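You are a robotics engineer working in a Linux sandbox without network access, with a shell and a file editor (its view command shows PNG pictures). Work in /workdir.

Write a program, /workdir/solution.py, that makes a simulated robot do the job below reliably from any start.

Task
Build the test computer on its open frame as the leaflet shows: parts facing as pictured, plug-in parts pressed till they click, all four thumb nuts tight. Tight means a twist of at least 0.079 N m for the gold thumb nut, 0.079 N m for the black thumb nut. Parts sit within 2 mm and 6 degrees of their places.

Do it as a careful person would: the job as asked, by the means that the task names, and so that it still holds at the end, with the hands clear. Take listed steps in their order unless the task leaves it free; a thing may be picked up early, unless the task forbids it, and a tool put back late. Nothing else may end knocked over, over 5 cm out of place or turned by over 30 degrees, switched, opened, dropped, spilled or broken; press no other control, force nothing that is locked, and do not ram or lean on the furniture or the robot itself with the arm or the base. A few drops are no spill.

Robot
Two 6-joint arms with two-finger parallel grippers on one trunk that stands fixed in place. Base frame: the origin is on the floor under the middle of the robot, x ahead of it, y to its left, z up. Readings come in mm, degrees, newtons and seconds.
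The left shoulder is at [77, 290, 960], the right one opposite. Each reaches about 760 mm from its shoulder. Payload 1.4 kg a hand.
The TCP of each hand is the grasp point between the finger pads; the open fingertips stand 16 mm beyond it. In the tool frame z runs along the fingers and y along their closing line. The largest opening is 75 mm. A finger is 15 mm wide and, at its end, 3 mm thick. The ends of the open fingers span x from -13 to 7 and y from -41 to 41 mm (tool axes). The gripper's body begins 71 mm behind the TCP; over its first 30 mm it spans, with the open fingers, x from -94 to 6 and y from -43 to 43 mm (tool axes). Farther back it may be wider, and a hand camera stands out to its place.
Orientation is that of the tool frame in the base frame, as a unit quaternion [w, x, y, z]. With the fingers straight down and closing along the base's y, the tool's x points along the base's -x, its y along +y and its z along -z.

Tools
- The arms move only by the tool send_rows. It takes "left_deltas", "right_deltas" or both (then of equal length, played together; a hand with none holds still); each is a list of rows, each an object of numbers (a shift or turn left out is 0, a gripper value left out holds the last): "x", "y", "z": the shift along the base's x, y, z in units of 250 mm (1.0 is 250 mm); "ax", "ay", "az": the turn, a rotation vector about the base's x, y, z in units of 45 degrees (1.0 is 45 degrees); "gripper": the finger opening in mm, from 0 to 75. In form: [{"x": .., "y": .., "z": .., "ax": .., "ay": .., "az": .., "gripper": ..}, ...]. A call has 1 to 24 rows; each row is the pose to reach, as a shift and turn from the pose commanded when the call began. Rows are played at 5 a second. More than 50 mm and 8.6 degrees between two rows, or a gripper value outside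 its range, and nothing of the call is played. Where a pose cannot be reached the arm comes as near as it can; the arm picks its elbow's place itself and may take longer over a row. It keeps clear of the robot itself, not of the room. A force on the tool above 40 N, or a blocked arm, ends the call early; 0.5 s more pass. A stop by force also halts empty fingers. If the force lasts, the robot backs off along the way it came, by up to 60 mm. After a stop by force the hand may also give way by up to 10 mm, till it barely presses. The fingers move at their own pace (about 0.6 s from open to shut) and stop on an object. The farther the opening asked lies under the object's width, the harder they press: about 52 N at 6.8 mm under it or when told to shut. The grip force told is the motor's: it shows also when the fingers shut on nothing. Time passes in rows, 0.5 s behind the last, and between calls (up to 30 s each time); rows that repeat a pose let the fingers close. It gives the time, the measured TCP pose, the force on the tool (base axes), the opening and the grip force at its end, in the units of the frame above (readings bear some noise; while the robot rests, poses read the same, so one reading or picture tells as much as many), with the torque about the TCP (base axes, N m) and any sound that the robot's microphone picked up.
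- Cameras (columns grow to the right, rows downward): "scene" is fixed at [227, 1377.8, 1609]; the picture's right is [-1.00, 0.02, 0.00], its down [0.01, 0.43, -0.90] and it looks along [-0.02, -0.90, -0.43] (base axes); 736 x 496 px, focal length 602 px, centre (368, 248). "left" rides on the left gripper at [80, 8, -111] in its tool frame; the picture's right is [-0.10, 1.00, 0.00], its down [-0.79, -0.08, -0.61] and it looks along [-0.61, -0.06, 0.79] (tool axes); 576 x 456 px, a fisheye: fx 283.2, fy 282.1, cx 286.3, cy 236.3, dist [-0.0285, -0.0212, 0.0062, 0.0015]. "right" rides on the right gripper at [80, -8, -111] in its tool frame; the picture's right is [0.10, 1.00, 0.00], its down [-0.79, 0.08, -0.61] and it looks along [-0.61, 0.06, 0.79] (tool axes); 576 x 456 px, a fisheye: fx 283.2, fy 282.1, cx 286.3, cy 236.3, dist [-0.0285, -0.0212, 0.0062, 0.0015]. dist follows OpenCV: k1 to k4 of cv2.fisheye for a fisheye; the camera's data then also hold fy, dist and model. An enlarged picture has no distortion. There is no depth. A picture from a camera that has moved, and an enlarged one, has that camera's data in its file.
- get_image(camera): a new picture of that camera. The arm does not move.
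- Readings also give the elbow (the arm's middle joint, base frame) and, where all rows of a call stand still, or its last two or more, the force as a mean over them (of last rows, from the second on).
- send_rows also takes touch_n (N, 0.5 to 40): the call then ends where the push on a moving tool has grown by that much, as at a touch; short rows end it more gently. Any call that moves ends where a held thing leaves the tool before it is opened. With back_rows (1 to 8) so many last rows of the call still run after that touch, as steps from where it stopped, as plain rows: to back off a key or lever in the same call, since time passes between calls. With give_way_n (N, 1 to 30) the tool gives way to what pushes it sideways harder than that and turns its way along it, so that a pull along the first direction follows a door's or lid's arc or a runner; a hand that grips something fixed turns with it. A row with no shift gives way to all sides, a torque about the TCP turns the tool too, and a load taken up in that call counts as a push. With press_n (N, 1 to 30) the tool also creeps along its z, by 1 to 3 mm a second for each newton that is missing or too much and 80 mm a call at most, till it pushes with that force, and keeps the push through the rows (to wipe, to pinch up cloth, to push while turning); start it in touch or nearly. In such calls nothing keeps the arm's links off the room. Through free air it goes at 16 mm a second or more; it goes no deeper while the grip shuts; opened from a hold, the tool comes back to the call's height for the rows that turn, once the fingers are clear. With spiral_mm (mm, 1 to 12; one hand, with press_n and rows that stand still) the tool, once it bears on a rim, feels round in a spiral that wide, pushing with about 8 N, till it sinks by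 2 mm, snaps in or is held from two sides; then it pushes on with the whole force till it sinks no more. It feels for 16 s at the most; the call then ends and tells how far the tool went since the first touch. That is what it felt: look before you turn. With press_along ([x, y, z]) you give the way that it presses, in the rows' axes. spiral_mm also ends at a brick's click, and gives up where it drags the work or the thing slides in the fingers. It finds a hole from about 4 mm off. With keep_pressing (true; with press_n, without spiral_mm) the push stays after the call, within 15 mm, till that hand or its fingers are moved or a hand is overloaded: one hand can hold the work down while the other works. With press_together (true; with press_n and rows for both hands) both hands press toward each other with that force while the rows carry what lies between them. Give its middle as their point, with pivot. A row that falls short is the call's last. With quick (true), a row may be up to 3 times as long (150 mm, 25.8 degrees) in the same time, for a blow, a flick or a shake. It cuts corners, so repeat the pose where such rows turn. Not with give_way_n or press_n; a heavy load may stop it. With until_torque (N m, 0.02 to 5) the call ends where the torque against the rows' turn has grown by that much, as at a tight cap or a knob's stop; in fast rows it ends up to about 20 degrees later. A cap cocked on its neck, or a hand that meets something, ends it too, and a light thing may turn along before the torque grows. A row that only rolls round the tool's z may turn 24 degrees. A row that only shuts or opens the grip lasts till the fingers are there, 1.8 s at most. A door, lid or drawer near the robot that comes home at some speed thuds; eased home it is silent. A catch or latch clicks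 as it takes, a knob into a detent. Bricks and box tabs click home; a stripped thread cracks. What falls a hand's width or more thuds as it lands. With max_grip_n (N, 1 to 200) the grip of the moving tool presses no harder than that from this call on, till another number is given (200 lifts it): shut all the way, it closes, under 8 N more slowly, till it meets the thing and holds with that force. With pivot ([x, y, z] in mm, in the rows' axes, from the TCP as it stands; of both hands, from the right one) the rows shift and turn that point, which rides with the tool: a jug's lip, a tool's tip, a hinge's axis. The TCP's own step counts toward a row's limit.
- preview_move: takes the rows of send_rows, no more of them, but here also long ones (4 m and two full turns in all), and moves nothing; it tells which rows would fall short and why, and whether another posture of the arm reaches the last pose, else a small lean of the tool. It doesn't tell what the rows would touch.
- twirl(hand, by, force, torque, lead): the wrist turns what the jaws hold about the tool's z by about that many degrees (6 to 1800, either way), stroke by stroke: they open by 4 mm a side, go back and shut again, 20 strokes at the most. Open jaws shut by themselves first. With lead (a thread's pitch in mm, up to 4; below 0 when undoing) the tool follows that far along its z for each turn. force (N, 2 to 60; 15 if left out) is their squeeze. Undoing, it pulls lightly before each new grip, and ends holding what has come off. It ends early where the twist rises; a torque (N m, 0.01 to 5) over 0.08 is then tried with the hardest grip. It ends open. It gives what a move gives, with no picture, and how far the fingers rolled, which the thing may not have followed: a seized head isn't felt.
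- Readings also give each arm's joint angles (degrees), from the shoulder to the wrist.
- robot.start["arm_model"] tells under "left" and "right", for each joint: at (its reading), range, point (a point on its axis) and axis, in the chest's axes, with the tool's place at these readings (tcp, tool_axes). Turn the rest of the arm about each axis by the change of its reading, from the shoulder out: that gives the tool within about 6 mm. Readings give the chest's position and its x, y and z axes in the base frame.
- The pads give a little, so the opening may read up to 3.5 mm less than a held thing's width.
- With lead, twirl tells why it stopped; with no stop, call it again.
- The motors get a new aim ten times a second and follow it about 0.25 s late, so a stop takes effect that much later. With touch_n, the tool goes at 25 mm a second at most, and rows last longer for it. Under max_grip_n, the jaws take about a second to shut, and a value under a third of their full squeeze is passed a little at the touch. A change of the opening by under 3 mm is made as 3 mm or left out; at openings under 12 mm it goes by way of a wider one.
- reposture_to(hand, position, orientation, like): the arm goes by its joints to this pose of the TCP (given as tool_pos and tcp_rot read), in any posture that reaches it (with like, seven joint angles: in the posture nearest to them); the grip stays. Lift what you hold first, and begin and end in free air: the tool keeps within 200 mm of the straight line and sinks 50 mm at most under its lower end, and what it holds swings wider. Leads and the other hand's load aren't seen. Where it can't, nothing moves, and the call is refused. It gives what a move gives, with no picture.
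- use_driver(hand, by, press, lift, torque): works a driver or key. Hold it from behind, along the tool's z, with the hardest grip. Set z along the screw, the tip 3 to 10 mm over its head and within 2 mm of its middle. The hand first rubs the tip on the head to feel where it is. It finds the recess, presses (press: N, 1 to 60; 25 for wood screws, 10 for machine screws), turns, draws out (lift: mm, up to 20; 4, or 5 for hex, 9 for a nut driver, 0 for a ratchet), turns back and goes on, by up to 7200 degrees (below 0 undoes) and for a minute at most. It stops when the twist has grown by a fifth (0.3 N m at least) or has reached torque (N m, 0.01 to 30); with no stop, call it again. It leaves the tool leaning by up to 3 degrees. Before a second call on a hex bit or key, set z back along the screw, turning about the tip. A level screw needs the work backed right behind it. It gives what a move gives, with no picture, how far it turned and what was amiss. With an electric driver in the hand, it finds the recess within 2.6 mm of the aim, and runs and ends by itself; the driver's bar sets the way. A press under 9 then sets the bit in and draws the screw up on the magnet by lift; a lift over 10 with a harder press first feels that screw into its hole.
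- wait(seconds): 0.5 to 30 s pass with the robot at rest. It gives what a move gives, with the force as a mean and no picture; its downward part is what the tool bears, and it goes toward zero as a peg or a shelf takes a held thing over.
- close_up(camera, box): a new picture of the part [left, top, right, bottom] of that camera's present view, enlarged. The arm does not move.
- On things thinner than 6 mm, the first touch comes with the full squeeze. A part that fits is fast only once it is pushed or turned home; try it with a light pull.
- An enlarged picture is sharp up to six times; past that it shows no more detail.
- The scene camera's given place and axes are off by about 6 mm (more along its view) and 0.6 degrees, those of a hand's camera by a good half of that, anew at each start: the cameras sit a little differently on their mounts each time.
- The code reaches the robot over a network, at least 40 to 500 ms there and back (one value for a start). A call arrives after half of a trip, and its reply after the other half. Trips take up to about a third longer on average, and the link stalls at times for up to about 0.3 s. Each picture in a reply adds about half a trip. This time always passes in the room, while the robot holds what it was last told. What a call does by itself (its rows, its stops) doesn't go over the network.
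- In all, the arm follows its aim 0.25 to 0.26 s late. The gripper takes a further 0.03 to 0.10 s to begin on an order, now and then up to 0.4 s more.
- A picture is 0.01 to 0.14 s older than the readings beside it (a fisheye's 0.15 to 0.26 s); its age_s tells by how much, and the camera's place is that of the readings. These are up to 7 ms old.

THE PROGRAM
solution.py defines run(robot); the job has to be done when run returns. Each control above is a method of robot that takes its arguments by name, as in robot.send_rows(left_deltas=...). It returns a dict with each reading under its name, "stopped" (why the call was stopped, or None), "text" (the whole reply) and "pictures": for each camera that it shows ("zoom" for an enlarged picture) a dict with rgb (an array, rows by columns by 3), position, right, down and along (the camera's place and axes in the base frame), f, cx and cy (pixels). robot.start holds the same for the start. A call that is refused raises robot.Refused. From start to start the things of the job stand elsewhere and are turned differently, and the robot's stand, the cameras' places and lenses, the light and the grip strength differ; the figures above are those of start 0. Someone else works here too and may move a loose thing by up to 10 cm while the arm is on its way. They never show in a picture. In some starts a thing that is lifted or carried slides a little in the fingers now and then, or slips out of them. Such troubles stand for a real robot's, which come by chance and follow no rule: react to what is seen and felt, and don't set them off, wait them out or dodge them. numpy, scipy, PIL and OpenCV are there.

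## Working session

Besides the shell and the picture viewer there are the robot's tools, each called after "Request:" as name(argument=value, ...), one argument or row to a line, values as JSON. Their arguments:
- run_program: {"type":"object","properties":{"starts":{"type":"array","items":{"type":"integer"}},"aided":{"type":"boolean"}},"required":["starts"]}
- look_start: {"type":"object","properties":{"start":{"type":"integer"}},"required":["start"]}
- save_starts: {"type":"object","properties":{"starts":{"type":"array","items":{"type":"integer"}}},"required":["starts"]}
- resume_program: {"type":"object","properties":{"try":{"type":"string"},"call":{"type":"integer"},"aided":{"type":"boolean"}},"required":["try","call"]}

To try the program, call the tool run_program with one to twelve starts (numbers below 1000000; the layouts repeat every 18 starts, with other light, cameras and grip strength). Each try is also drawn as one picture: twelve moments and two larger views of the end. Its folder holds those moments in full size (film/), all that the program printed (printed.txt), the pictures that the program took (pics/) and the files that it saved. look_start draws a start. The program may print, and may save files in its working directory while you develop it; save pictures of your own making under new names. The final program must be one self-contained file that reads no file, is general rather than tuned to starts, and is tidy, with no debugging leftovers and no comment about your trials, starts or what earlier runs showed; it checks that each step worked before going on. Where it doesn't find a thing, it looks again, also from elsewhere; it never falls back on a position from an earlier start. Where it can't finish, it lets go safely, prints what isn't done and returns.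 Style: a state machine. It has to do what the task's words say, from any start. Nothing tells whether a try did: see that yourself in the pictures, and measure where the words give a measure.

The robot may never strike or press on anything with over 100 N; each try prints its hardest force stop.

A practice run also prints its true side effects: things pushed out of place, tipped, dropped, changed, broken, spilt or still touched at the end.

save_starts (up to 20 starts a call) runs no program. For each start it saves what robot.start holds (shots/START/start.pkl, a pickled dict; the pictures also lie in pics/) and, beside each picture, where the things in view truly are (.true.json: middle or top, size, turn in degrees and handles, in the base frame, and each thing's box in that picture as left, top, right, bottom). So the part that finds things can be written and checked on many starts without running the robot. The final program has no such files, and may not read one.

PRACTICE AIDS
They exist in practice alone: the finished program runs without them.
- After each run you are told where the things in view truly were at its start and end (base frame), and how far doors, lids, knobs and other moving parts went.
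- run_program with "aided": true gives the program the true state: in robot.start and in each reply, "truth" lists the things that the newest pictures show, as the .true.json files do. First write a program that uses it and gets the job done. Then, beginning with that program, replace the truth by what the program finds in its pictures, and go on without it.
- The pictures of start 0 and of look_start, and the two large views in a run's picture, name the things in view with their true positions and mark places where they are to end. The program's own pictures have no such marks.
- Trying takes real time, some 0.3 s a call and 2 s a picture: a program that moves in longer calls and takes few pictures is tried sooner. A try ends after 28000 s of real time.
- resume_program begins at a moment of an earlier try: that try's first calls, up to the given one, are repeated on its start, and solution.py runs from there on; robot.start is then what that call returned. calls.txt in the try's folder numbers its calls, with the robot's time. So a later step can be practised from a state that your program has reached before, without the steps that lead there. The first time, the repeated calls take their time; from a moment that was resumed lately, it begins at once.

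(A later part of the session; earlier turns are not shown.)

```bash
cd /workdir && cat src/g_sight.py
```

```text
# --------------------------------------------------------------------- scene

def in_holder(name, height=5.0, axes=None):
    return pose(np.add(RACK_AT, (*HOLDERS[name][:2], height)), axes)


STORED = [("mainboard", pose((0, 0, 21.6)), (1.5, 1.5, 0.3, 0.3, 0.3, 1.0)),
          ("processor", pose((-150, 60, 16)), (4, 4, 0.3, 0.5, 0.5, 7)),
          ("contact frame", pose((-150, -35, 16)), (8, 5, 1.5, 1, 8, 3)),
          ("memory", in_holder("near memory", 4, ry(3.4)), (0.5, 0.5, 0.5, 0.4, 3, 0.4)),
          ("memory", in_holder("far memory", 4, ry(-3.4)), (0.5, 0.5, 0.5, 0.4, 3, 0.4)),
          ("power module", in_holder("power", 4), (0.5, 0.5, 0.5, 2, 0.5, 0.7)),
          ("drive", in_holder("drive", 4), (0.5, 1.0, 0.5, 2, 0.5, 0.7)),
          ("card", in_holder("card", 4), (0.5, 1.0, 0.5, 3, 0.5, 0.5)),
          ("cooler", in_holder("cooler", 4), (1, 1, 0.5, 1, 1, 1)),
          ("fan", in_holder("fan", 44), (1, 1, 0.5, 1, 2, 1))]
LANDMARKS = ("mainboard", "memory", "power module", "drive", "card")
LOOSE = ["frame", "heat sink", "gold nut", "gold nut", "button", "black nut", "black nut"]
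LYING, TILTED = np.array([1.0, 1.0, 0.3, 0.5, 0.5, 1.0]), np.array([1.0, 1.0, 4.0, 8.0, 8.0, 1.0])


def across_sight(view, point):
    return np.linalg.svd((point - view.eye[:3, 3])[None])[2][1:]


class Scene:
    """The bench and all that is on it, kept up to date from the hands' pictures."""

    def __init__(self, robot):
        self.belief = Belief()
        self.arms = [Arm(robot, side, self.belief) for side in ("left", "right")]
        common = np.zeros((6, len(self.belief.covariance)))
        for arm in self.arms:
            common[:, arm.calibration.slot][:, Calibration.STAND] = lever(pose((500, 0, BENCH_TOP)), arm.chain.base).T
        self.belief.covariance += common.T @ variances((40, 40, 8, 0.7, 0.7, 2.5)) @ common
        self.kinds = catalogue()
        self.bench = Thing("bench", Kind(bench_model(), MAT, 0.0), self.belief)
        self.fingers = Thing("fingers", Kind(hand_shape(75.0), FINGER, 0.0), self.belief)
        self.things = [Thing(name, self.kinds[name], self.belief) for name in [entry[0] for entry in STORED] + LOOSE]
        self.computer = self.named("frame")[0]

    def named(self, name):
        return [thing for thing in self.things if thing.name == name]

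    def placed(self):
        return [thing for thing in self.things if thing.local is not None]

    def scenery(self, *without):
        """Shapes and poses of all that a camera may see."""
        known = [(thing.shape, thing.pose) for thing in [self.bench, *self.placed()]
                 if thing.local is not None and thing not in without]
        return known + [(hand_shape(round(arm.opening, 1)), arm.tool) for arm in self.arms if self.fingers not in without]

    # ---- measuring

    def match(self, arm, view, thing):
        """Fits a thing to a picture, as widely as the doubt about it asks."""
        view.eye = arm.eye
        middle, radius = thing.middle, min(thing.shape.radius, 150.0)
        rows = thing.rows(middle) - arm.calibration.eye_rows(arm.posture, middle)
        sight = middle - view.eye[:3, 3]
        noise = variances([0.08] * 3 + [math.degrees(0.08 / radius)] * 3)
        noise[:3, :3] += np.outer(sight, sight) * (0.07 / radius) ** 2
        match = Match([view], thing.shape, thing.pose, self.belief.doubt(rows) + noise, self.scenery(thing)).solve()
        match.rows, match.colours = rows, match.colouring()
        match.quality = math.sqrt(match.support * match.colours) * (match.count >= 8)
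        return match

    def adopt(self, match):
        self.belief.learn(match.rows, match.prior, match.twist, match.covariance)

    def measure(self, arm, view, thing, least=0.42):
        match = self.match(arm, view, thing)
        good = match.quality >= least and match.surprise < 7.0
        trace("measure", thing.name, match, good, view, self)
        if good:
            self.adopt(match)
            view.eye, thing.seen = arm.eye, True
        return good

    def exposure(self, view, thing):
        """The share of a thing that is in a picture and not hidden."""
        points = apply(thing.pose, thing.shape.edges.mean(1)[::len(thing.shape.edges) // 60 + 1])
        reach = np.linalg.norm(points - view.eye[:3, 3], axis=1)
        depth = cast(self.scenery(thing), view.eye[:3, 3], unit(points - view.eye[:3, 3]))[0]
        return np.mean(view.shows(view.project(points)) & (depth > reach - 5))

    def zoom(self, arm, points, margin=10.0):
        """An enlarged picture of some points and their surroundings."""
        lens = arm.lens
        lens.eye = arm.eye
        pixels = lens.project(np.asarray(points))
        low, high = pixels.min(0), pixels.max(0)
        half = min(max((high - low).max() / 2 + margin / lens.grain(np.mean(points, axis=0)), 48.0), 200.0)
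        middle = np.clip((low + high) / 2, half + 1, lens.size - half - 1)
        return arm.picture([*(middle - half), *(middle + half)])

    # ---- getting to know the cameras and the bench

    def calibrate(self, arm):
        """Learns from the fingers how the camera sits, and from the mat how it tints."""
        view = arm.picture()
        pixels = np.stack(np.meshgrid(*(np.arange(0, size, 4) for size in view.size)), -1).reshape(-1, 2)
        colours = sample(view.rgb, pixels[view.rays(pixels)[:, 2] < -0.5])
        mat = colours[likeness(colours, np.array(MAT, float)) > 0.5]
        if len(mat) > 200:
            arm.gain = arm.gain * MAT / np.median(mat, axis=0)
        self.fingers.shape = hand_shape(round(arm.opening, 1))
        self.fingers.put(pose(), np.zeros((6, 6)), arm)
        tips = [(x, y * (arm.opening / 2 + 10), z) for x, z in ((7, TIP), (-30, -20)) for y in (-1, 1)]
        return self.measure(arm, self.zoom(arm, apply(arm.tool, tips)), self.fingers, 0.3)

    def orient(self, arm, view):
        """Finds the bench in an arm's first pictures, with the help of the parts stored on it."""
        bare = self.bench.shape
        stock = [(self.kinds[name].shape, stored) for name, stored, spread in STORED if name in LANDMARKS]
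        self.bench.shape, things, self.things = joined([(bare, pose()), *stock]), self.things, []
        if self.bench.local is not None:
            arm.oriented = self.measure(arm, view, self.bench, 0.52)
        else:
            arm.oriented = any(self.try_bench(arm, view, pixel) for pixel in self.spots(view, self.kinds["mainboard"], None))
            for thing, (_, stored, spread) in zip(things, STORED if arm.oriented else ()):
                thing.put(self.bench.pose @ stored, variances(spread))
        self.bench.shape, self.things = bare, things
        return arm.oriented

    def try_bench(self, arm, view, pixel):
        """Takes a green patch for the mainboard on its tray, and sees whether the bench fits."""
        stored, before = STORED[0][1], self.belief.covariance.copy()
        point = view.on_level(pixel, BENCH_TOP + stored[2, 3])
        self.bench.put(pose(point - stored[:3, 3]), np.zeros((6, 6)))
        self.belief.tie(across_sight(view, point) @ arm.calibration.eye_rows(arm.posture, point)[:3], np.eye(2) * 20.0 ** 2)
        if not self.measure(arm, view, self.bench, 0.52):
            self.bench.local, self.belief.covariance = None, before
        return self.bench.local is not None

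    # ---- finding things

    def ground(self, view):
        """For a grid of pixels: the colours expected, and where nothing new can be made out."""
        grid = np.stack(np.meshgrid(*(np.arange(0, size, 2) for size in view.size)), -1)
        x, y, _ = np.moveaxis(apply(inverse(self.bench.pose), view.on_level(grid, BENCH_TOP + 20)), -1, 0)
        inside = (x > BENCH_X[0] - 60) & (x < 330) & (y > BENCH_Y[0]) & (y < BENCH_Y[1] + 30) & view.shows(grid)
        expected = np.full((*inside.shape, 3), np.nan)
        _, colour, normal, _ = cast(self.scenery(), view.eye[:3, 3], view.rays(grid[inside]))
        expected[inside] = shaded(colour, normal)
        return expected

    def spots(self, view, kind, expected):
        """Pixels where a patch of the kind's colour shows that nothing known accounts for."""
        seen = view.blurred(0.7)[::2, ::2]
        like = likeness(seen, kind.mark)
        mask = like > 0.4
        if expected is not None:
            known = np.isnan(expected[..., 0]) | (likeness(np.nan_to_num(expected), kind.mark) > 0.4)
            mask &= (like > likeness(seen, expected)) & (cv2.erode(known.astype(np.uint8), np.ones((1, 1))) == 0)
        size = 1 + 2 * (kind.shape.radius > 40)
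        mask = cv2.morphologyEx(mask.astype(np.uint8), cv2.MORPH_OPEN, np.ones((2, 2) if size == 1 else (size, size)))
        mask = cv2.morphologyEx(mask, cv2.MORPH_CLOSE, np.ones((size, size)))
        _, _, stats, centres = cv2.connectedComponentsWithStats(mask)
        found = []
        for cells, pixel in zip(stats[1:, cv2.CC_STAT_AREA], 2 * centres[1:]):
            area = cells * (2 * view.grain(view.on_level(pixel, BENCH_TOP + 10))) ** 2
            if 0.1 * kind.patch < area < 6 * kind.shape.radius ** 2 and view.rays(pixel)[2] < -0.25:
                found.append((abs(math.log(area / kind.patch)), pixel))
        return [pixel for _, pixel in sorted(found, key=lambda entry: entry[0])[:4]]

    def support(self, point):
        """Height of what lies under a point."""
        fixed = [(thing.shape, thing.pose) for thing in (self.bench, self.computer) if thing.local is not None]
        offsets = np.array([(0, 0, 0), (4, 0, 0), (-4, 0, 0), (0, 4, 0), (0, -4, 0)])
        drops = [cast(fixed, np.r_[point[:2], BENCH_TOP + 300] + offset, -UP[None])[0][0] for offset in offsets]
        return BENCH_TOP + 300 - min(np.median(drops), 300.0)

    def guesses(self, view, thing, ray):
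        """Rated resting poses that put the thing's coloured patch on a ray, best first."""
        kind, origin, others = thing.kind, view.eye[:3, 3], self.scenery(thing)
        random = np.random.default_rng(0)
        jitter = random.normal(size=(48, 6)) * (*[0.1 * kind.shape.radius + 0.5] * 2, 0, 0, 0, 8)
        rated = []
        for rank, rest in enumerate(kind.rests):
            height = apply(rest, kind.mark_at)[2]
            floor = self.support(origin + ray * (BENCH_TOP + height - origin[2]) / ray[2])
            point = origin + ray * (floor + height - origin[2]) / ray[2]
            for yaw in range(0, 360 // kind.repeats if abs(rest[2, 2]) > 0.99 else 360, 30):
                frame = pose(axes=rz(yaw)) @ rest
                frame = shifted(frame, point - apply(frame, kind.mark_at))
                frames = twisted(frame, apply(frame, kind.shape.middle), jitter)
                scores = Pattern(view, kind.shape, frame, others).rate(frames)
                rated.append((scores.max() * (1.0 if rank == 0 else 0.96), frames[scores.argmax()]))
        return sorted(rated, key=lambda entry: -entry[0])

    def try_pose(self, arm, view, thing, frame, spread):
        """Fits a thing from a guess that was read off this picture. Gives the fit and the belief that goes with it."""
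        before = self.belief.covariance.copy()
        thing.put(frame, variances(spread * (80, 80, 1, 1, 1, 10)))
        rows = thing.rows(thing.middle) - arm.calibration.eye_rows(arm.posture, thing.middle)
        self.belief.tie(across_sight(view, thing.middle) @ rows[:3], np.eye(2) * (0.06 * thing.shape.radius + 0.6) ** 2)
        match = self.match(arm, view, thing)
        match.belief, self.belief.covariance, thing.local = self.belief.covariance, before, None
        return match

    def identify(self, arm, view, thing, pixel):
        """Looks whether a coloured patch is the thing, and how it lies."""
        ray = view.rays(pixel)
        guesses = self.guesses(view, thing, ray)
        if guesses[0][0] < 0.25:
            return False
        if thing.shape.radius < 60 * view.grain(guesses[0][1][:3, 3]):
            view = self.zoom(arm, apply(guesses[0][1], thing.shape.corners), 0.5 * thing.shape.radius)
            guesses = self.guesses(view, thing, ray)
        spreads = [TILTED] if 30 < thing.shape.radius < 120 else [LYING]
        best = max((self.try_pose(arm, view, thing, frame, spread) for _, frame in guesses[:5] for spread in spreads),
                   key=lambda match: match.quality)
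        good = best.quality >= 0.55
        trace("identify", thing.name, best, good, view, self)
        if good:
            self.belief.covariance, thing.local, thing.hand, thing.seen = best.belief, best.guess, None, True
            self.adopt(best)
        return good

    def review(self, arm, view):
        """Checks the things in a wide picture, and gives up those that are plainly gone."""
        for thing in self.placed():
            if thing.hand is None and self.exposure(view, thing) > 0.6 and view.grain(thing.middle) < 0.16 * thing.shape.radius:
                jitter = np.random.default_rng(0).multivariate_normal(np.zeros(6), self.belief.doubt(thing.rows(thing.middle)), 40)
                jitter[:, :2] += np.random.default_rng(1).normal(size=(40, 2)) * 1.5
                score = Pattern(view, thing.shape, thing.pose, self.scenery(thing)).rate(twisted(thing.pose, thing.middle, jitter)).max()
                trace("review", thing.name, score)
                if score < 0.3:
                    thing.local, thing.seen = None, False

    def scan(self, arm):
        """Takes a wide picture, checks what is known against it and looks in it for what is missing."""
        view = arm.picture()
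        if not (self.measure(arm, view, self.bench) if arm.oriented else self.orient(arm, view)):
            return
        self.review(arm, view)
        expected = None
        for thing in sorted(self.things, key=lambda thing: -thing.shape.radius):
            if thing.local is None:
                expected = self.ground(view) if expected is None else expected
                if any(self.identify(arm, view, thing, pixel) for pixel in self.spots(view, thing.kind, expected)):
                    expected, view.eye = None, arm.eye
```

```bash
cd /workdir && cat src/h_plan.py
```

```text
# ------------------------------------------------------------------ clearance

def sheet(corners, step):
    """Points spread over a quadrilateral."""
    a, b, c, d = np.array(corners, float)
    rows = np.linspace(0, 1, math.ceil(max(norm(d - a), norm(c - b)) / step) + 1)
    ends = [(a + share * (d - a), b + share * (c - b)) for share in rows]
    return np.vstack([np.linspace(first, last, math.ceil(norm(last - first) / step) + 1) for first, last in ends])


def skin(solid, step):
    """Points spread over the sides of a solid."""
    under, over = np.split(solid.corners, 2)
    sides = [(under[k - 1], under[k], over[k], over[k - 1]) for k in range(len(under))]
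    points = np.vstack([sheet(side, step) for side in sides + ([under, over] if len(under) == 4 else [])])
    return points[spaced(points, range(len(points)), step / 2, len(points))]


class Glove:
    """Points on a shut hand, with the way each moves as it opens and the extra margin that it needs."""

    def __init__(self):
        groups = []
        for side in (1, -1):
            for k, (first, second) in enumerate(zip(FINGER_LEVELS, FINGER_LEVELS[1:])):
                for face in (2, 3):
                    corners = [(x, side * ring[face], ring[0]) for ring, xs in ((first, (first[1], 6.6)), (second, (6.6, second[1])))
                               for x in xs]
                    groups.append((sheet(corners, 5.0 + 5 * k), side, k * (face - 2)))
            groups.append((sheet([(x, side * 25, z) for x, z in ((-94, -52), (7, -52), (7, -66), (-94, -66))], 14), side, 2))
        groups += [(skin(solid, 20.0), 0, 3) for solid in hand_body()]
        self.points = np.vstack([points for points, _, _ in groups])
        self.sides = np.concatenate([np.full(len(points), side) for points, side, _ in groups])
        self.extras = np.concatenate([np.full(len(points), extra) for points, _, extra in groups])
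        self.few = np.unique(np.r_[ConvexHull(self.points + np.outer(self.sides, (0, 15, 0))).vertices])

    def at(self, tools, openings, chosen=slice(None)):
        spread = np.multiply.outer(np.asarray(openings) / 2, self.sides[chosen])
        return placed(tools, self.points[chosen]) + spread[..., None] * tools[..., None, :3, 1]


GLOVE = Glove()


class Relief:
    """The heights of a scene on a millimetre grid, widened by growing margins."""

    CORNER, SIZE = np.array([150, -750]), np.array([850, 1500])
    WIDER, HIGHER = (1, 3, 5, 8, 12, 17), np.array([0.6, 1.0, 1.2, 4.0, 8.0, 12.0])
    GAPS = np.array([2.7, 4.7, 6.7])

    def __init__(self, things, base=None):
        self.plain = np.full(self.SIZE, BENCH_TOP - 200, np.float32) if base is None else base.plain.copy()
        for shape, frame in things:
            for solid in shape.solids:
                self.stamp(solid, frame)

    def maps(self):
        maps, heights = [], self.plain
        for step in range(1, self.WIDER[-1] + 1):
            heights = cv2.dilate(heights, cv2.getStructuringElement(cv2.MORPH_RECT if step % 2 else cv2.MORPH_CROSS, (3, 3)))
            if step in self.WIDER:
                maps.append(heights + np.float32(self.HIGHER[len(maps)]))
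        return np.stack(maps)

    def stamp(self, solid, frame):
        corners = apply(frame, solid.corners)[:, :2] - self.CORNER
        low, high = (np.clip(limit, 0, self.SIZE).astype(int) for limit in (corners.min(0), corners.max(0) + 2))
        normals = solid.normals @ frame[:3, :3].T
        offsets = solid.offsets + normals @ frame[:3, 3] + 0.5 * np.hypot(normals[:, 0], normals[:, 1])
        x, y = (np.arange(a, b) + corner for a, b, corner in zip(low, high, self.CORNER))
        rise = np.where(np.abs(normals[:, 2]) < 1e-5, 1e-5, normals[:, 2])
        bounds = (offsets - np.multiply.outer(x, normals[:, 0])[:, None] - np.multiply.outer(y, normals[:, 1])) / rise
        top, bottom = bounds[..., rise > 0].min(-1), bounds[..., rise < 0].max(-1)
        patch = self.plain[low[0]:high[0], low[1]:high[1]]
        np.maximum(patch, np.where(top >= bottom, top, -np.inf), out=patch)

    def cells(self, points):
        return tuple(np.moveaxis(np.clip(np.rint(points[..., :2] - self.CORNER), 0, self.SIZE - 1).astype(int), -1, 0))

    def heights(self, points):
        return self.plain[self.cells(points)]

    def clear(self, points, margins):
        return (points[..., 2] >= self.maps[(np.minimum(margins, len(self.WIDER) - 1), *self.cells(points))]).all(-1)

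    def room(self, tools, widths):
        """For each hand pose, the widest of the finger gaps that is clear from above; -1 for none."""
        room, left = np.full(len(tools), -1), np.arange(len(tools))
        for grade, finger_gap in enumerate(self.GAPS):
            for chosen in (GLOVE.few, slice(None)):
                fits = [self.clear(GLOVE.at(tools[part], np.minimum(widths[part] + 2 * finger_gap, 75), chosen),
                                   GLOVE.extras[chosen] + grade) for part in np.array_split(left, len(left) // 2000 + 1)]
                left = left[np.concatenate(fits)]
            room[left] = grade
        return room


# --------------------------------------------------------------------- grasps

class Grasps:
    """Tool poses in a thing's own frame, with the widths that the fingers meet and a cost for each."""

    def __init__(self, frames, widths, costs):
        self.frames, self.widths, self.costs = np.array(frames), np.array(widths, float), np.array(costs, float)

    def some(self, chosen):
        return Grasps(self.frames[chosen], self.widths[chosen], self.costs[chosen])


def grasps_at(pinch, kind):
    """Frame, width and cost of the ways to put the pads on two faces."""
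    face = np.array([np.cross(UP, pinch.across), UP])
    half = pinch.size / 2
    pad = np.array([(x, z) for z in np.arange(0.5, 27, 1.0) for x in np.arange(6.1, -5.9 - 0.87 * z, -1.0)])
    anchors = [np.zeros(2)] + [sign * half * axis * 0.7 for axis in np.eye(2)[half > 26] for sign in (1, -1)]
    for anchor, angle in itertools.product(anchors, np.radians(np.arange(0, 360, 15))):
        way = np.array([math.sin(angle), -math.cos(angle)])
        behind = (half + np.sign(way) * anchor) / (np.abs(way) + 1e-9)
        entry = int(behind[1] <= behind[0])
        for bite, flip in itertools.product(pinch.bites, (1, -1)):
            axes = np.c_[np.cross(flip * pinch.across, way @ face), flip * pinch.across, way @ face]
            tip = anchor + way * ((bite - 6.3 * abs(way[1 - entry])) / abs(way[entry]) - behind[entry])
            touching = tip + np.outer(pad[:, 0], face @ axes[:, 0]) - np.outer(pad[:, 1], way)
            touching = touching[(np.abs(touching) <= half).all(1)]
            if bite < pinch.size[entry] + 3 and len(touching) >= 30:
                arm = norm(face @ (kind.centre - pinch.middle) - touching.mean(0))
                cost = (14 + 0.12 * arm * kind.weight + 0.08 * arm) / math.sqrt(min(len(touching), 300))
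                yield pose(pinch.middle + (tip - TIP * way) @ face, axes), pinch.width, cost


@functools.lru_cache(maxsize=None)
def grasps_of(kind):
    """The grasps that the hand can slip over the thing along its fingers."""
    grasps = Grasps(*zip(*(grasp for pinch in kind.pinches for grasp in grasps_at(pinch, kind))))
    good = np.ones(len(grasps.frames), bool)
    for back in (0, 12, 26, 45):
        points = GLOVE.at(grasps.frames @ pose((0, 0, -back)), grasps.widths + 2 * Relief.GAPS[0])
        near = ((points > kind.shape.low - 8) & (points < kind.shape.high + 8)).all(-1) & good[:, None]
        owner, spot = np.nonzero(near)
        for part in np.array_split(np.arange(len(owner)), len(owner) // 5000 + 1):
            touch = kind.shape.distance(points[owner[part], spot[part]]) < 0.4 + 2.0 * GLOVE.extras[spot[part]]
            good[owner[part][touch]] = False
    return grasps.some(good)


def hands_apart(first, second):
    """Whether two hands keep clear of each other, for all pairs out of two sets of grasps."""
    grid, corner, step = hand_field()
    result = np.zeros((len(first.frames), len(second.frames)), bool)
    points = GLOVE.at(second.frames, second.widths + 14, slice(None, None, 3))
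    for k, (frame, width) in enumerate(zip(first.frames, first.widths)):
        local = apply(inverse(frame), points)
        local[..., 1] = np.abs(local[..., 1]) - (width / 2 + 7) * (local[..., 2] > -66)
        cells = np.clip(np.rint((local - corner) / step), 0, np.array(grid.shape) - 1).astype(int)
        result[k] = (grid[tuple(np.moveaxis(cells, -1, 0))] > 7.0 + 3.0 * GLOVE.extras[::3]).all(1)
    return result


@functools.lru_cache(maxsize=None)
def hand_field():
    """Distances from a shut hand on a grid."""
    corner, step = np.array([-140.0, -60.0, -240.0]), 4.0
    cells = np.stack(np.meshgrid(np.arange(72), np.arange(40), np.arange(76), indexing="ij"), -1)
    shape = hand_shape(0.0)
    return np.array([shape.distance(corner + step * layer.reshape(-1, 3)) for layer in cells]).reshape(72, 40, 76), corner, step


# ---------------------------------------------------------------------- routes

class Move:
    """What to do next with a thing: the arm, its grasp, the thing's pose and the opening to come or go with."""

    def __init__(self, action, arm, grasp, width, place, opening, cost):
        self.action, self.arm, self.grasp, self.width = action, arm, grasp, width
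        self.place, self.opening, self.cost = place, opening, cost


class Planner:
    """Finds the cheapest way to bring a thing to a goal, regrasping it on the bench or in the air where needed."""

    REGRASP, HANDOVER = 12.0, 10.0

    def __init__(self, scene):
        self.scene, self.arms = scene, scene.arms

    def bare(self):
        return Relief([(self.scene.bench.shape, self.scene.bench.pose)])

    def relief(self, *without, extra=()):
        things = [(thing.shape, thing.pose) for thing in self.scene.placed() if thing.hand is None and thing not in without]
        return Relief([*things, *extra], self.bare)

    def reach_costs(self, arm, tools):
        """How awkward tool poses are for an arm; infinite where it can't take them."""
        room = arm.calibration.leeway(tools)
        wrist = tools[..., :3, 3] - tools[..., :3, :3] @ WRIST_TO_TCP
        camera = placed(tools, np.array([[95.0, 0.0, -120.0]]))[..., 0, :]
        good = (room > 1.0) & (np.minimum(wrist[..., 0], camera[..., 0]) > 170)
        return np.where(good, 16.0 / (np.maximum(room, 0) + 2.0), np.inf)

    def standing_costs(self, grasps, places, relief, upright=1.0):
        """Cost and finger room for each place, arm and grasp, for a thing that is taken or left from above."""
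        tools = places[:, None] @ grasps.frames
        costs = np.full((len(places), 2, len(grasps.frames)), np.inf)
        where = np.nonzero(tools[..., 2, 2] < -0.4)
        tools = tools[where]
        above = tools.copy()
        above[:, 2, 3] += 25.0
        reach = np.array([np.where(arm.calibration.leeway(above) > -2, self.reach_costs(arm, tools), np.inf) for arm in self.arms])
        room = np.full(len(tools), -1)
        useful = np.isfinite(reach).any(0)
        room[useful] = relief.room(tools[useful], grasps.widths[where[1]][useful])
        tilt = np.degrees(np.arccos(-np.maximum(tools[:, 2, 2], -1)))
        costs[where[0], :, where[1]] = (reach + np.array([2.5, 0.8, 0.0, np.inf])[room] + upright * (tilt / 35) ** 2).T
        rooms = np.zeros((len(places), len(grasps.frames)), int)
        rooms[where] = room
        return costs, rooms

    def free_spots(self, relief, radius, count, banned=None):
        """Places on the bare mat with room for a thing, near the arms and spread out."""
        heights = relief.plain if banned is None else np.maximum(relief.plain, banned.plain)
        bare = np.abs(heights - BENCH_TOP) < 1.0
        space = cv2.distanceTransform(bare.astype(np.uint8), cv2.DIST_L2, 5)[::10, ::10]
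        cells = np.argwhere(space > radius + 8)
        points = np.c_[cells * 10 + Relief.CORNER, np.full(len(cells), BENCH_TOP)]
        distance = np.min([np.linalg.norm(points[:, :2] - arm.chain.base[:2], axis=1) for arm in self.arms], axis=0)
        score = np.abs(distance - 420) - 3.0 * np.minimum(space[tuple(cells.T)] - radius, 35) + 0.15 * np.abs(points[:, 1])
        return points[spaced(points, np.argsort(score), 70.0, count)]

    def bench_places(self, kind, relief, rests, banned=None):
        spots = self.free_spots(relief, 0.8 * kind.shape.radius, 5, banned)
        return np.array([pose(spot, rz(yaw)) @ rest for spot in spots for rest in rests
                         for yaw in range(0, 360 // kind.repeats + 1 if abs(rest[2, 2]) > 0.99 else 360, 45)]).reshape(-1, 4, 4)

    def air_places(self, kind):
        count = 400
        random = np.random.default_rng(1)
        places = np.tile(np.eye(4), (count, 1, 1))
        places[:, :3, :3] = Rotation.random(count, random_state=1).as_matrix()
        middles = random.uniform((370, -50, 935), (470, 50, 965), (count, 3))
        places[:, :3, 3] = middles - places[:, :3, :3] @ kind.shape.middle
        return places

    def air_costs(self, grasps, places):
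        """Cost for each place, arm and grasp of holding a thing in the air with the hand on its own side."""
        tools = places[:, None] @ grasps.frames
        costs = np.full((len(places), 2, len(grasps.frames)), np.inf)
        for k, arm in enumerate(self.arms):
            where = np.nonzero((tools[..., 2, 2] < -0.15) & (arm.chain.mirror * tools[..., 1, 2] < -0.1))
            costs[where[0], k, where[1]] = self.reach_costs(arm, tools[where]) + 1.0 + tools[where][:, 2, 2] + np.where(
                arm.calibration.leeway(tools[where] @ pose((0, 0, -60))) > 3, 0, np.inf)
        return costs

    def plan(self, thing, goal, shunned=()):
        """The next move for a thing on the bench or in a hand, or None."""
        grasps, relief = grasps_of(thing.kind), self.relief()
        if thing.hand is None:
            start, rooms = self.standing_costs(grasps, thing.pose[None], relief)
            start = start[0] + grasps.costs + self.penalties(grasps, shunned)
        else:
            grasps = Grasps([inverse(thing.local), *grasps.frames], [thing.width, *grasps.widths], [0.0, *grasps.costs])
            start = np.full((2, len(grasps.frames)), np.inf)
            start[self.arms.index(thing.hand), 0] = 0.0
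        if not np.isfinite(start).any():
            return None
        stations = [("finish", *goal.options(self, thing, grasps))]
        ahead = {"finish": stations[0][2]}
        if (start + ahead["finish"].min(0, initial=np.inf)).min() > goal.good_enough:
            stations += self.detours(thing, grasps, start, ahead, shunned)
        totals = [ahead[action] + start for action, *_ in stations]
        choice = int(np.argmin([total.min(initial=np.inf) for total in totals]))
        if not np.isfinite(totals[choice]).any():
            return None
        action, places, _, leaving = stations[choice]
        place, side, index = np.unravel_index(totals[choice].argmin(), totals[choice].shape)
        cost, width = totals[choice].min(), grasps.widths[index]
        if thing.hand is None:
            return Move("pick", self.arms[side], grasps.frames[index], width, thing.pose, width + 2 * Relief.GAPS[rooms[0, index]], cost)
        if action == "hand over":
            index = leaving[place, side, index]
            width = grasps.widths[index]
            return Move(action, self.arms[1 - side], grasps.frames[index], width, places[place], width + 16, cost)
        return Move(action, self.arms[side], grasps.frames[index], width, places[place], width + 2 * Relief.GAPS[leaving[place, index]], cost)

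    def penalties(self, grasps, shunned):
        """Makes grasps dearer that are like ones that have failed."""
        result = np.zeros((2, len(grasps.frames)))
        for arm, frame in shunned:
            near = np.linalg.norm(grasps.frames[:, :3, 3] - frame[:3, 3], axis=1) < 12
            result[self.arms.index(arm)] += 3.0 * (near & (np.einsum("kij,ij->k", grasps.frames[:, :3, :3], frame[:3, :3]) > 2.9))
        return result

    def detours(self, thing, grasps, start, ahead, shunned):
        """Adds the costs to the goal by way of the bench and of the other hand."""
        kind, relief = thing.kind, self.relief(thing)
        taking = grasps.costs + self.penalties(grasps, shunned)
        taking[:, 0] += np.inf if thing.hand is not None else 0.0
        spots = self.bench_places(kind, relief, kind.rests)
        standing, rooms = self.standing_costs(grasps, spots, relief)
        meetings = self.air_places(kind)
        holding = self.air_costs(grasps, meetings) if kind.shape.radius > 25 else np.zeros((0, 2, len(grasps.frames)))
        partners = np.zeros(holding.shape, int)
        apart = hands_apart(grasps, grasps) if len(holding) else None
        value = ahead["finish"].min(0, initial=np.inf)
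        for _ in range(4):
            ahead["put down"] = standing + (standing + taking + value).min((1, 2), keepdims=True) + self.REGRASP
            ahead["hand over"] = np.full(holding.shape, np.inf)
            for place, side in itertools.product(range(len(holding)), (0, 1)):
                onward = holding[place, 1 - side] + taking[1 - side] + value[1 - side]
                givers, takers = np.flatnonzero(np.isfinite(holding[place, side])), np.flatnonzero(np.isfinite(onward))
                if len(givers) and len(takers):
                    pairs = np.where(apart[np.ix_(givers, takers)], onward[takers], np.inf)
                    ahead["hand over"][place, side, givers] = holding[place, side, givers] + pairs.min(1) + self.HANDOVER
                    partners[place, side, givers] = takers[pairs.argmin(1)]
            value = np.min([costs.min(0, initial=np.inf) for costs in ahead.values()], axis=0)
            if np.isfinite(start + value).any():
                break
        return [("put down", spots, standing, rooms), ("hand over", meetings, holding, partners)]

    # ---- ways through the air

    def lifted(self, arm, q, height):
        """Joint positions on the way straight up to a height, as far as the joints allow."""
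        tool = arm.calibration.tool(Posture(q, np.zeros(6)))
        return [q] if height < tool[2, 3] + 2 else [q, *arm.line(tool, raised(tool, height - tool[2, 3]))]

    def passes(self, arm, first, last, relief):
        """Whether the hand and its load get from one posture to another with room to spare."""
        count = math.ceil(np.abs(last - first).max() / 1.5) + 1
        tools = np.array([arm.calibration.tool(Posture(q, np.zeros(6))) for q in np.linspace(first, last, count + 1)])
        points = GLOVE.at(tools, np.full(len(tools), arm.opening))
        if arm.load is not None:
            points = np.concatenate([points, placed(tools @ arm.load.local, arm.load.kind.skin)], axis=1)
        if not relief.clear(points, np.full(points.shape[1], 5)).all():
            return False
        other = self.arms[arm is self.arms[0]]
        obstacles = [(hand_shape(75.0), other.tool)] + ([(other.load.shape, other.load.pose)] if other.load else [])
        for shape, frame in obstacles:
            local = apply(inverse(frame), points[:, ::2].reshape(-1, 3))
            local = local[np.linalg.norm(local - shape.middle, axis=1) < shape.radius + 12]
            if len(local) and shape.distance(local).min() < 6.0:
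                return False
        return True

    def way(self, arm, q):
        """Joint positions that lead to q: up, across and down."""
        relief = self.relief()
        for height in BENCH_TOP + np.arange(40, 330, 35):
            rise, fall = self.lifted(arm, arm.goal, height), self.lifted(arm, q, height)
            for between in ([], [arm.resting]):
                stops = [rise[-1], *between, fall[-1]]
                if (not between or height > BENCH_TOP + 220) and all(self.passes(arm, a, b, relief) for a, b in zip(stops, stops[1:])):
                    return rise[1:] + between + fall[::-1]
        raise Trouble(f"no free way for the {arm.side} arm")
```

```bash
cd /workdir && cat src/i_skills.py dev/trace.py dev/harness.py dev/y1.py mk.py lib.py dev/tools.py
```

```text
# ---------------------------------------------------------------------- goals

class Seat:
    """Where a part belongs. rim: how far above it the part meets its socket. early: how far above it to let go."""

    good_enough = 16.0

    def __init__(self, name, local, rim, early=0.0, upright=2.0):
        self.name, self.local, self.rim, self.early, self.upright = name, local, rim, early, upright
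        self.computer = self.part = None

    def poses(self, kind):
        count = 24 if kind.repeats > 4 else kind.repeats
        return np.array([self.computer.pose @ self.local @ pose(axes=rz(360 * k / count)) for k in range(count)])

    def options(self, planner, thing, grasps):
        """The poses that count as seated, with the cost and finger room for each arm and grasp."""
        places = self.poses(thing.kind)
        released = np.array([raised(place, self.early) for place in places])
        relief = planner.relief(thing, extra=[(thing.shape, released[0])])
        return (places, *planner.standing_costs(grasps, released, relief, self.upright))


class Aside:
    """Any free place on the mat outside a banned region."""

    good_enough = 40.0

    def __init__(self, banned):
        self.banned = banned

    def options(self, planner, thing, grasps):
        relief = planner.relief(thing)
        places = planner.bench_places(thing.kind, relief, thing.kind.rests, self.banned)
        costs, rooms = planner.standing_costs(grasps, places, relief)
        return places, costs + 6.0 * (places[:, 2, 2] < 0.9)[:, None, None], rooms


def seats():
    """The leaflet's steps in their order."""
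    def on_board(x, y, z):
        return pose(np.add(BOARD_ON_FRAME, (x, y, z)))

    x, y = CPU_AT
    return [Seat("mainboard", on_board(0, 0, 0), 9.3),
            *(Seat("gold nut", on_board(-HOLE_SPREAD, side * HOLE_SPREAD, 0), 7.7, 6.0, 30.0) for side in (1, -1)),
            Seat("processor", on_board(x, y, 2.9), 2.6),
            Seat("contact frame", on_board(x, y, 5.9), 13.7),
            Seat("heat sink", on_board(-13, 53, 1), 3.8),
            *(Seat("black nut", on_board(x, y + side * STUD_SPREAD, 12.9), 6.7, 5.0, 30.0) for side in (1, -1)),
            Seat("power module", on_board(-4, -76, 1), 9.9),
            *(Seat("memory", on_board(slot, 0, 1), 5.9) for slot in (-44, -63)),
            Seat("cooler", on_board(x, y, 7.6), 5.3),
            Seat("fan", on_board(x + CRADLE_AT[0], y, 7.6 + CRADLE_AT[2] + 40), 18.0, 10.0),
            Seat("button", pose((-62, -99, PLATE_TOP)), 5.2),
            Seat("drive", pose((35, -101, PLATE_TOP + 1)), 21.0),
            Seat("card", on_board(16, 76, 1), 9.3)]


# --------------------------------------------------------------------- skills

OUTLOOKS = (((400, 430, 1000), 10, 5), ((400, 150, 1000), -20, 5), ((520, 130, 1060), -25, 32), ((540, 380, 1060), -10, 32))


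class Skills:
    """What the hands can do, each with a check that it worked."""

    def __init__(self, scene):
        self.scene, self.planner, self.arms = scene, Planner(scene), scene.arms

    # ---- moving and looking

    def travel(self, arm, q):
        if self.scene.bench.local is None or not arm.oriented:
            arm.follow([q])
        else:
            arm.follow(self.planner.way(arm, q), 40.0 if arm.load is None else 30.0)

    def go(self, arm, tool):
        self.travel(arm, within_range(arm.calibration.exact(tool)))

    def park(self, arm):
        if np.abs(arm.goal - arm.resting).max() > 1.0:
            self.travel(arm, arm.resting)

    def make_way(self, arm):
        """Sends the other arm out of the way."""
        self.park(self.arms[arm is self.arms[0]])

    def look_from(self, arm, outlook):
        (x, y, z), yaw, pitch = outlook
        mirror = arm.chain.mirror
        self.make_way(arm)
        self.travel(arm, arm.chain.joints(pose((x, y * mirror, z), hand_axes(yaw * mirror, pitch))))
        if arm.load is None and arm.opening < 70:
            arm.grip(75)
        if not arm.oriented:
            self.scene.calibrate(arm)
        self.scene.scan(arm)

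    def look_at(self, arm, thing, margin=12.0):
        """Measures a thing in an enlarged picture."""
        return self.scene.measure(arm, self.scene.zoom(arm, apply(thing.pose, thing.shape.corners), margin), thing)

    # ---- taking and leaving

    def pick(self, move, thing):
        """Takes a thing from above. False if it turns out to lie otherwise than planned."""
        arm, scene = move.arm, self.scene
        self.make_way(arm)
        if arm.opening < 70:
            arm.grip(75)
        self.go(arm, raised(thing.pose @ move.grasp, self.headroom(thing, move.grasp)))
        scene.belief.loosen(thing, variances((1.0, 1.0, 0.1, 0.2, 0.2, 2.0)))
        if not self.look_at(arm, thing):
            thing.local = None
            scene.scan(arm)
            return False
        grasp = Grasps([move.grasp], [move.width], [0.0])
        costs, rooms = self.planner.standing_costs(grasp, thing.pose[None], self.planner.relief())
        if not np.isfinite(costs[0, self.arms.index(arm), 0]) or gap(move.place, thing.pose)[0] > 15:
            return False
        arm.grip(move.width + 2 * Relief.GAPS[rooms[0, 0]])
        arm.slide(raised(thing.pose @ move.grasp, 12.0))
        self.close_on(arm, thing, move.grasp, move.width, 10.0 * UP)
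        arm.slide(raised(arm.tool, 35.0), 8.0)
        self.check_hold(arm)
        return True

    def headroom(self, thing, grasp):
        """How far to raise a grasp so that the fingers are over the thing."""
        tips = apply(thing.pose @ grasp, (0, 0, TIP))
        return max(apply(thing.pose, thing.shape.corners)[:, 2].max() - tips[2] + 18.0, 35.0)

    def close_on(self, arm, thing, grasp, width, back):
        """Brings the open fingers round a thing and shuts them."""
        for attempt in range(4):
            arm.approach(thing.pose @ grasp, back)
            if attempt == 0 and not self.look_at(arm, thing):
                raise Trouble(f"the {thing.name} is not between the fingers")
            miss = (inverse(thing.pose @ grasp) @ arm.tool)[:3, 3]
            trace("close_on miss", miss)
            if np.all(np.abs(miss) < (1.5, 1.5, 1.0)):
                break
        arm.grip(0)
        trace("gripped", arm.opening, width)
        if not -4.0 < arm.opening - width < 2.5:
            arm.grip(width + 12)
            raise Trouble(f"the fingers shut to {arm.opening:.0f} mm on the {thing.name}")
        held = inverse(thing.pose) @ arm.tool
        square = turn(np.degrees(np.cross(held[:3, 1], grasp[:3, 1]))) if thing.kind.repeats <= 4 else np.eye(3)
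        held = pose(held[:3, 3] + grasp[:3, 1] * ((grasp[:3, 3] - held[:3, 3]) @ grasp[:3, 1]), square @ held[:3, :3])
        thing.put(inverse(held), variances((1.0, 0.4, 0.8, 0.8, 2.0, 0.8)), arm)
        arm.load, thing.width = thing, width

    def check_hold(self, arm):
        thing = arm.load
        if arm.opening < thing.width - 4.5:
            self.lose(arm)
            raise Trouble(f"the {thing.name} slipped out of the fingers")

    def lose(self, arm):
        arm.load.local, arm.load.hand, arm.load = None, None, None

    def let_go(self, arm, opening, spread=(1.0, 1.0, 1.0, 1.5, 1.5, 2.0)):
        thing, place = arm.load, arm.load.pose
        arm.grip(opening)
        thing.put(place, variances(spread))
        arm.load = None

    # ---- fitting

    def miss(self, thing, place):
        """The largest sideways error at the lower corners of a part, and its height over its place."""
        local = inverse(place) @ thing.pose
        low = thing.shape.low[2]
        feet = thing.shape.corners[thing.shape.corners[:, 2] < low + 0.5] * (1, 1, 1)
        errors = apply(local, feet) - feet
        if thing.kind.repeats > 4:
            errors = errors.mean(0, keepdims=True)
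        return errors[np.hypot(errors[:, 0], errors[:, 1]).argmax(), :2], errors[:, 2]

    def sight_in(self, arm, thing, place):
        """Measures the held part and the computer in one picture."""
        scene = self.scene
        points = apply(thing.pose, thing.shape.corners)
        points = np.vstack([points[points[:, 2] < points[:, 2].min() + 45], place[:3, 3]])
        scene.belief.loosen(thing, variances((0.2, 0.05, 0.2, 0.1, 0.5, 0.1)))
        scene.belief.loosen(scene.computer, variances((0.1, 0.1, 0.02, 0.02, 0.02, 0.05)))
        view = scene.zoom(arm, points, 22.0) if thing.shape.radius < 100 else arm.picture()
        return [scene.measure(arm, view, item) for item in (scene.computer, thing)]

    def hover(self, arm, thing, local, height):
        """Brings a held part just over its socket."""
        computer = self.scene.computer
        self.go(arm, raised(computer.pose @ local, height + 14.0) @ inverse(thing.local))
        self.check_hold(arm)
        self.sight_in(arm, thing, computer.pose @ local)
        for attempt in range(6):
            arm.approach(raised(computer.pose @ local, height) @ inverse(thing.local), 10.0 * UP)
            if attempt < 2:
                self.sight_in(arm, thing, computer.pose @ local)
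            across, heights = self.miss(thing, computer.pose @ local)
            trace("hover", across, heights.min(), heights.max(), arm.goal - arm.posture.q)
            if norm(across) < 0.7:
                break
import pickle, time, os
np.set_printoptions(linewidth=200,suppress=True,precision=2)
TR={'n':0,'save':True,'dir':'.','quiet':False}
def overlay(view,things,others=(),most=1500):
    im=np.ascontiguousarray(np.clip(view.rgb,0,255).astype(np.uint8))
    for k,(sh,T) in enumerate(things):
        o=Outline(view,sh,T,others,most)
        for p,w in zip(view.project(apply(T,o.points)),o.weight):
            cv2.circle(im,(int(round(p[0]*8)),int(round(p[1]*8))),6,(255,0,255) if w==1 else (255,255,0) if w>.5 else (0,255,255),-1,cv2.LINE_AA,3)
    return im
def trace(what,*a):
    if what in('measure','identify'):
        name,m,good,view,scene=a; TR['n']+=1
        if not TR['quiet']: print('%03d %s %-13s %s q%.2f s%.2f c%.2f n%d su%.1f tw%s @%s'%(TR['n'],what[:4],name,'ok ' if good else 'BAD',m.quality,m.support,m.colours,m.count,m.surprise,m.twist.round(1),m.frame[:3,3].round(1)))
        if TR['save']:
            im=overlay(view,[(m.shape,m.frame)],m.others)[::-1,::-1].copy()
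            cv2.putText(im,'%d %s %.2f'%(TR['n'],name,m.quality),(4,18),0,.6,(0,255,0) if good else (255,0,0),2)
            cv2.imwrite(os.path.join(TR['dir'],'m%03d.jpg'%TR['n']),im[...,::-1],[cv2.IMWRITE_JPEG_QUALITY,88])
    elif not TR['quiet']: print(what,*[np.round(x,2) if isinstance(x,(np.ndarray,float)) else x for x in a])
import io, sys, types
class Proxy:
    def __init__(s,robot,n=0): s._r=robot; s.n=n; s.start=robot.start; s.Refused=robot.Refused
    def __getattr__(s,name):
        if name.startswith('_'): raise AttributeError(name)
        f=getattr(s._r,name)
        def g(**k):
            s.n+=1; r=f(**k); s.last=r
            h=[l for l in r.get('text','').splitlines() if l.startswith('heard')]
            if h or r.get('stopped') or 'out of reach' in r.get('text',''): print('   #%d %s %s %s'%(s.n,name,h,r.get('stopped')),[l for l in r['text'].splitlines() if 'reach' in l or 'body' in l])
            return r
        return g
G=globals()
class Pk(pickle.Pickler):
    def persistent_id(s,o):
        if isinstance(o,Proxy): return 'robot'
        if isinstance(o,type) and G.get(o.__name__) is o and o.__module__==G['__name__']: return 'class:'+o.__name__
        if 'Kind' in G and isinstance(o,Kind) and getattr(o,'key',None): return 'kind:'+o.key
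        if isinstance(o,np.ndarray) and o.size>200000: return 'none'
        if isinstance(o,Relief): return 'none'
class Up(pickle.Unpickler):
    def persistent_load(s,p):
        if p=='robot': return s.robot
        if p=='none': return None
        if p.startswith('kind:'): return s.kinds[p[5:]]
        return G[p[6:]]
def save(robot,obj,tag=''):
    for n,k in obj.scene.kinds.items(): k.key=n
    with open('ck%04d.pkl'%robot.n,'wb') as f: Pk(f).dump((obj,TR['n']))
    print('== checkpoint',robot.n,tag)
def restore(robot,run,call):
    robot=Proxy(robot,call)
    u=Up(open(glob.glob('/workdir/runs/%s*/ck%04d.pkl'%(run,call))[0],'rb')); u.robot=robot; u.kinds=catalogue()
    obj,TR['n']=u.load()
    sk=getattr(obj,'skills',obj); sk.planner.__dict__.pop('bare',None)
    for t in obj.scene.things:
        if t is not obj.scene.computer: t.shape=t.kind.shape
    return robot,obj
import glob
def where(scene):
    for t in scene.things: print('  %-14s'%t.name,None if t.local is None else ((t.middle-scene.bench.pose[:3,3]).round(1).tolist(),round(heading(t.pose)),round(lean(t.pose))),t.seen)
def run(robot):
    robot=Proxy(robot); S=Scene(robot); K=Skills(S); t=time.time()
    for A in S.arms: K.park(A)
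    for A in S.arms:
        for o in OUTLOOKS: K.look_from(A,o)
    where(S); print(time.time()-t); save(robot,K)
#!/usr/bin/env python3
"""mk.py [dev script] -> solution.py (with trace + harness); mk.py final -> clean build"""
import sys,glob,re
src=''.join(open(f).read() for f in sorted(glob.glob('/workdir/src/*.py')))
if sys.argv[1]=='final':
    out=re.sub(r'(?m)^\s*trace\(.*\)\n','',src)
else:
    out=src+'\n'+open('/workdir/dev/trace.py').read()+open('/workdir/dev/harness.py').read()+open(sys.argv[1]).read()
    for a in sys.argv[2:]: out+='\n'+a
compile(out,'solution.py','exec'); open('/workdir/solution.py','w').write(out)
import glob,os
for f in sorted(glob.glob('/workdir/src/*.py'))+['/workdir/dev/tools.py','/workdir/dev/trace.py']: exec(compile(open(f).read(),f,'exec'))
if os.path.exists('/tmp/a.png'): os.remove('/tmp/a.png')
import pickle,glob,os,sys
from PIL import Image
np.set_printoptions(linewidth=200,suppress=True,precision=2)
def load(n): return pickle.load(open(glob.glob('/workdir/runs/%s*/log.pkl'%n)[0],'rb'))
def draw(view,things,others=(),scale=1,img=None,most=2500):
    im=np.clip(view.rgb,0,255).astype(np.uint8) if img is None else img
    if scale!=1 and img is None: im=cv2.resize(im,None,fx=scale,fy=scale,interpolation=cv2.INTER_CUBIC)
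    im=np.ascontiguousarray(im)
    for k,(sh,T) in enumerate(things):
        o=Outline(view,sh,T,[t for j,t in enumerate(things) if j!=k]+list(others),most)
        if not len(o.points): continue
        for p,w in zip((view.project(apply(T,o.points))+0.5)*scale-0.5,o.weight):
            cv2.circle(im,(int(round(p[0]*8)),int(round(p[1]*8))),6,(255,0,255) if w==1 else (255,255,0) if w>.5 else (0,255,255),-1,cv2.LINE_AA,3)
    return im
def show(ims,cols=3,rot=True,path='/tmp/a.png',w=None):
    if w: ims=[cv2.resize(i,(w,round(i.shape[0]*w/i.shape[1])),interpolation=cv2.INTER_AREA) for i in ims]
    h=max(i.shape[0] for i in ims); w=max(i.shape[1] for i in ims); cols=min(cols,len(ims))
    W=np.zeros((h*((len(ims)+cols-1)//cols),w*cols,3),np.uint8)
    for k,i in enumerate(ims):
        if rot: i=i[::-1,::-1]
        W[k//cols*h:k//cols*h+i.shape[0],k%cols*w:k%cols*w+i.shape[1]]=i
    Image.fromarray(W).save(path)
def ortho(view,T,xs,ys,z,res,grid=10):
    """top view of plane z in frame T: up = +x, left = +y"""
    X,Y=np.meshgrid(np.arange(xs[1],xs[0],-res),np.arange(ys[1],ys[0],-res),indexing='ij')
    px=view.project(apply(T,np.stack([X,Y,np.full_like(X,z)],-1)))
    im=np.ascontiguousarray(np.clip(sample(view.rgb,px)*view.shows(px,0)[...,None],0,255).astype(np.uint8))
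    if grid:
        for x in range(int(np.ceil(xs[0]/grid))*grid,int(xs[1])+1,grid):
            for y in range(int(np.ceil(ys[0]/grid))*grid,int(ys[1])+1,grid):
                cv2.circle(im,(int(round((ys[1]-y)/res)),int(round((xs[1]-x)/res))),1,(255,255,0),-1)
            cv2.putText(im,str(x),(0,int((xs[1]-x)/res)+3),0,.35,(255,255,0))
        for y in range(int(np.ceil(ys[0]/grid))*grid,int(ys[1])+1,grid): cv2.putText(im,str(y),(int((ys[1]-y)/res)-8,10),0,.35,(255,255,0))
    return im
```

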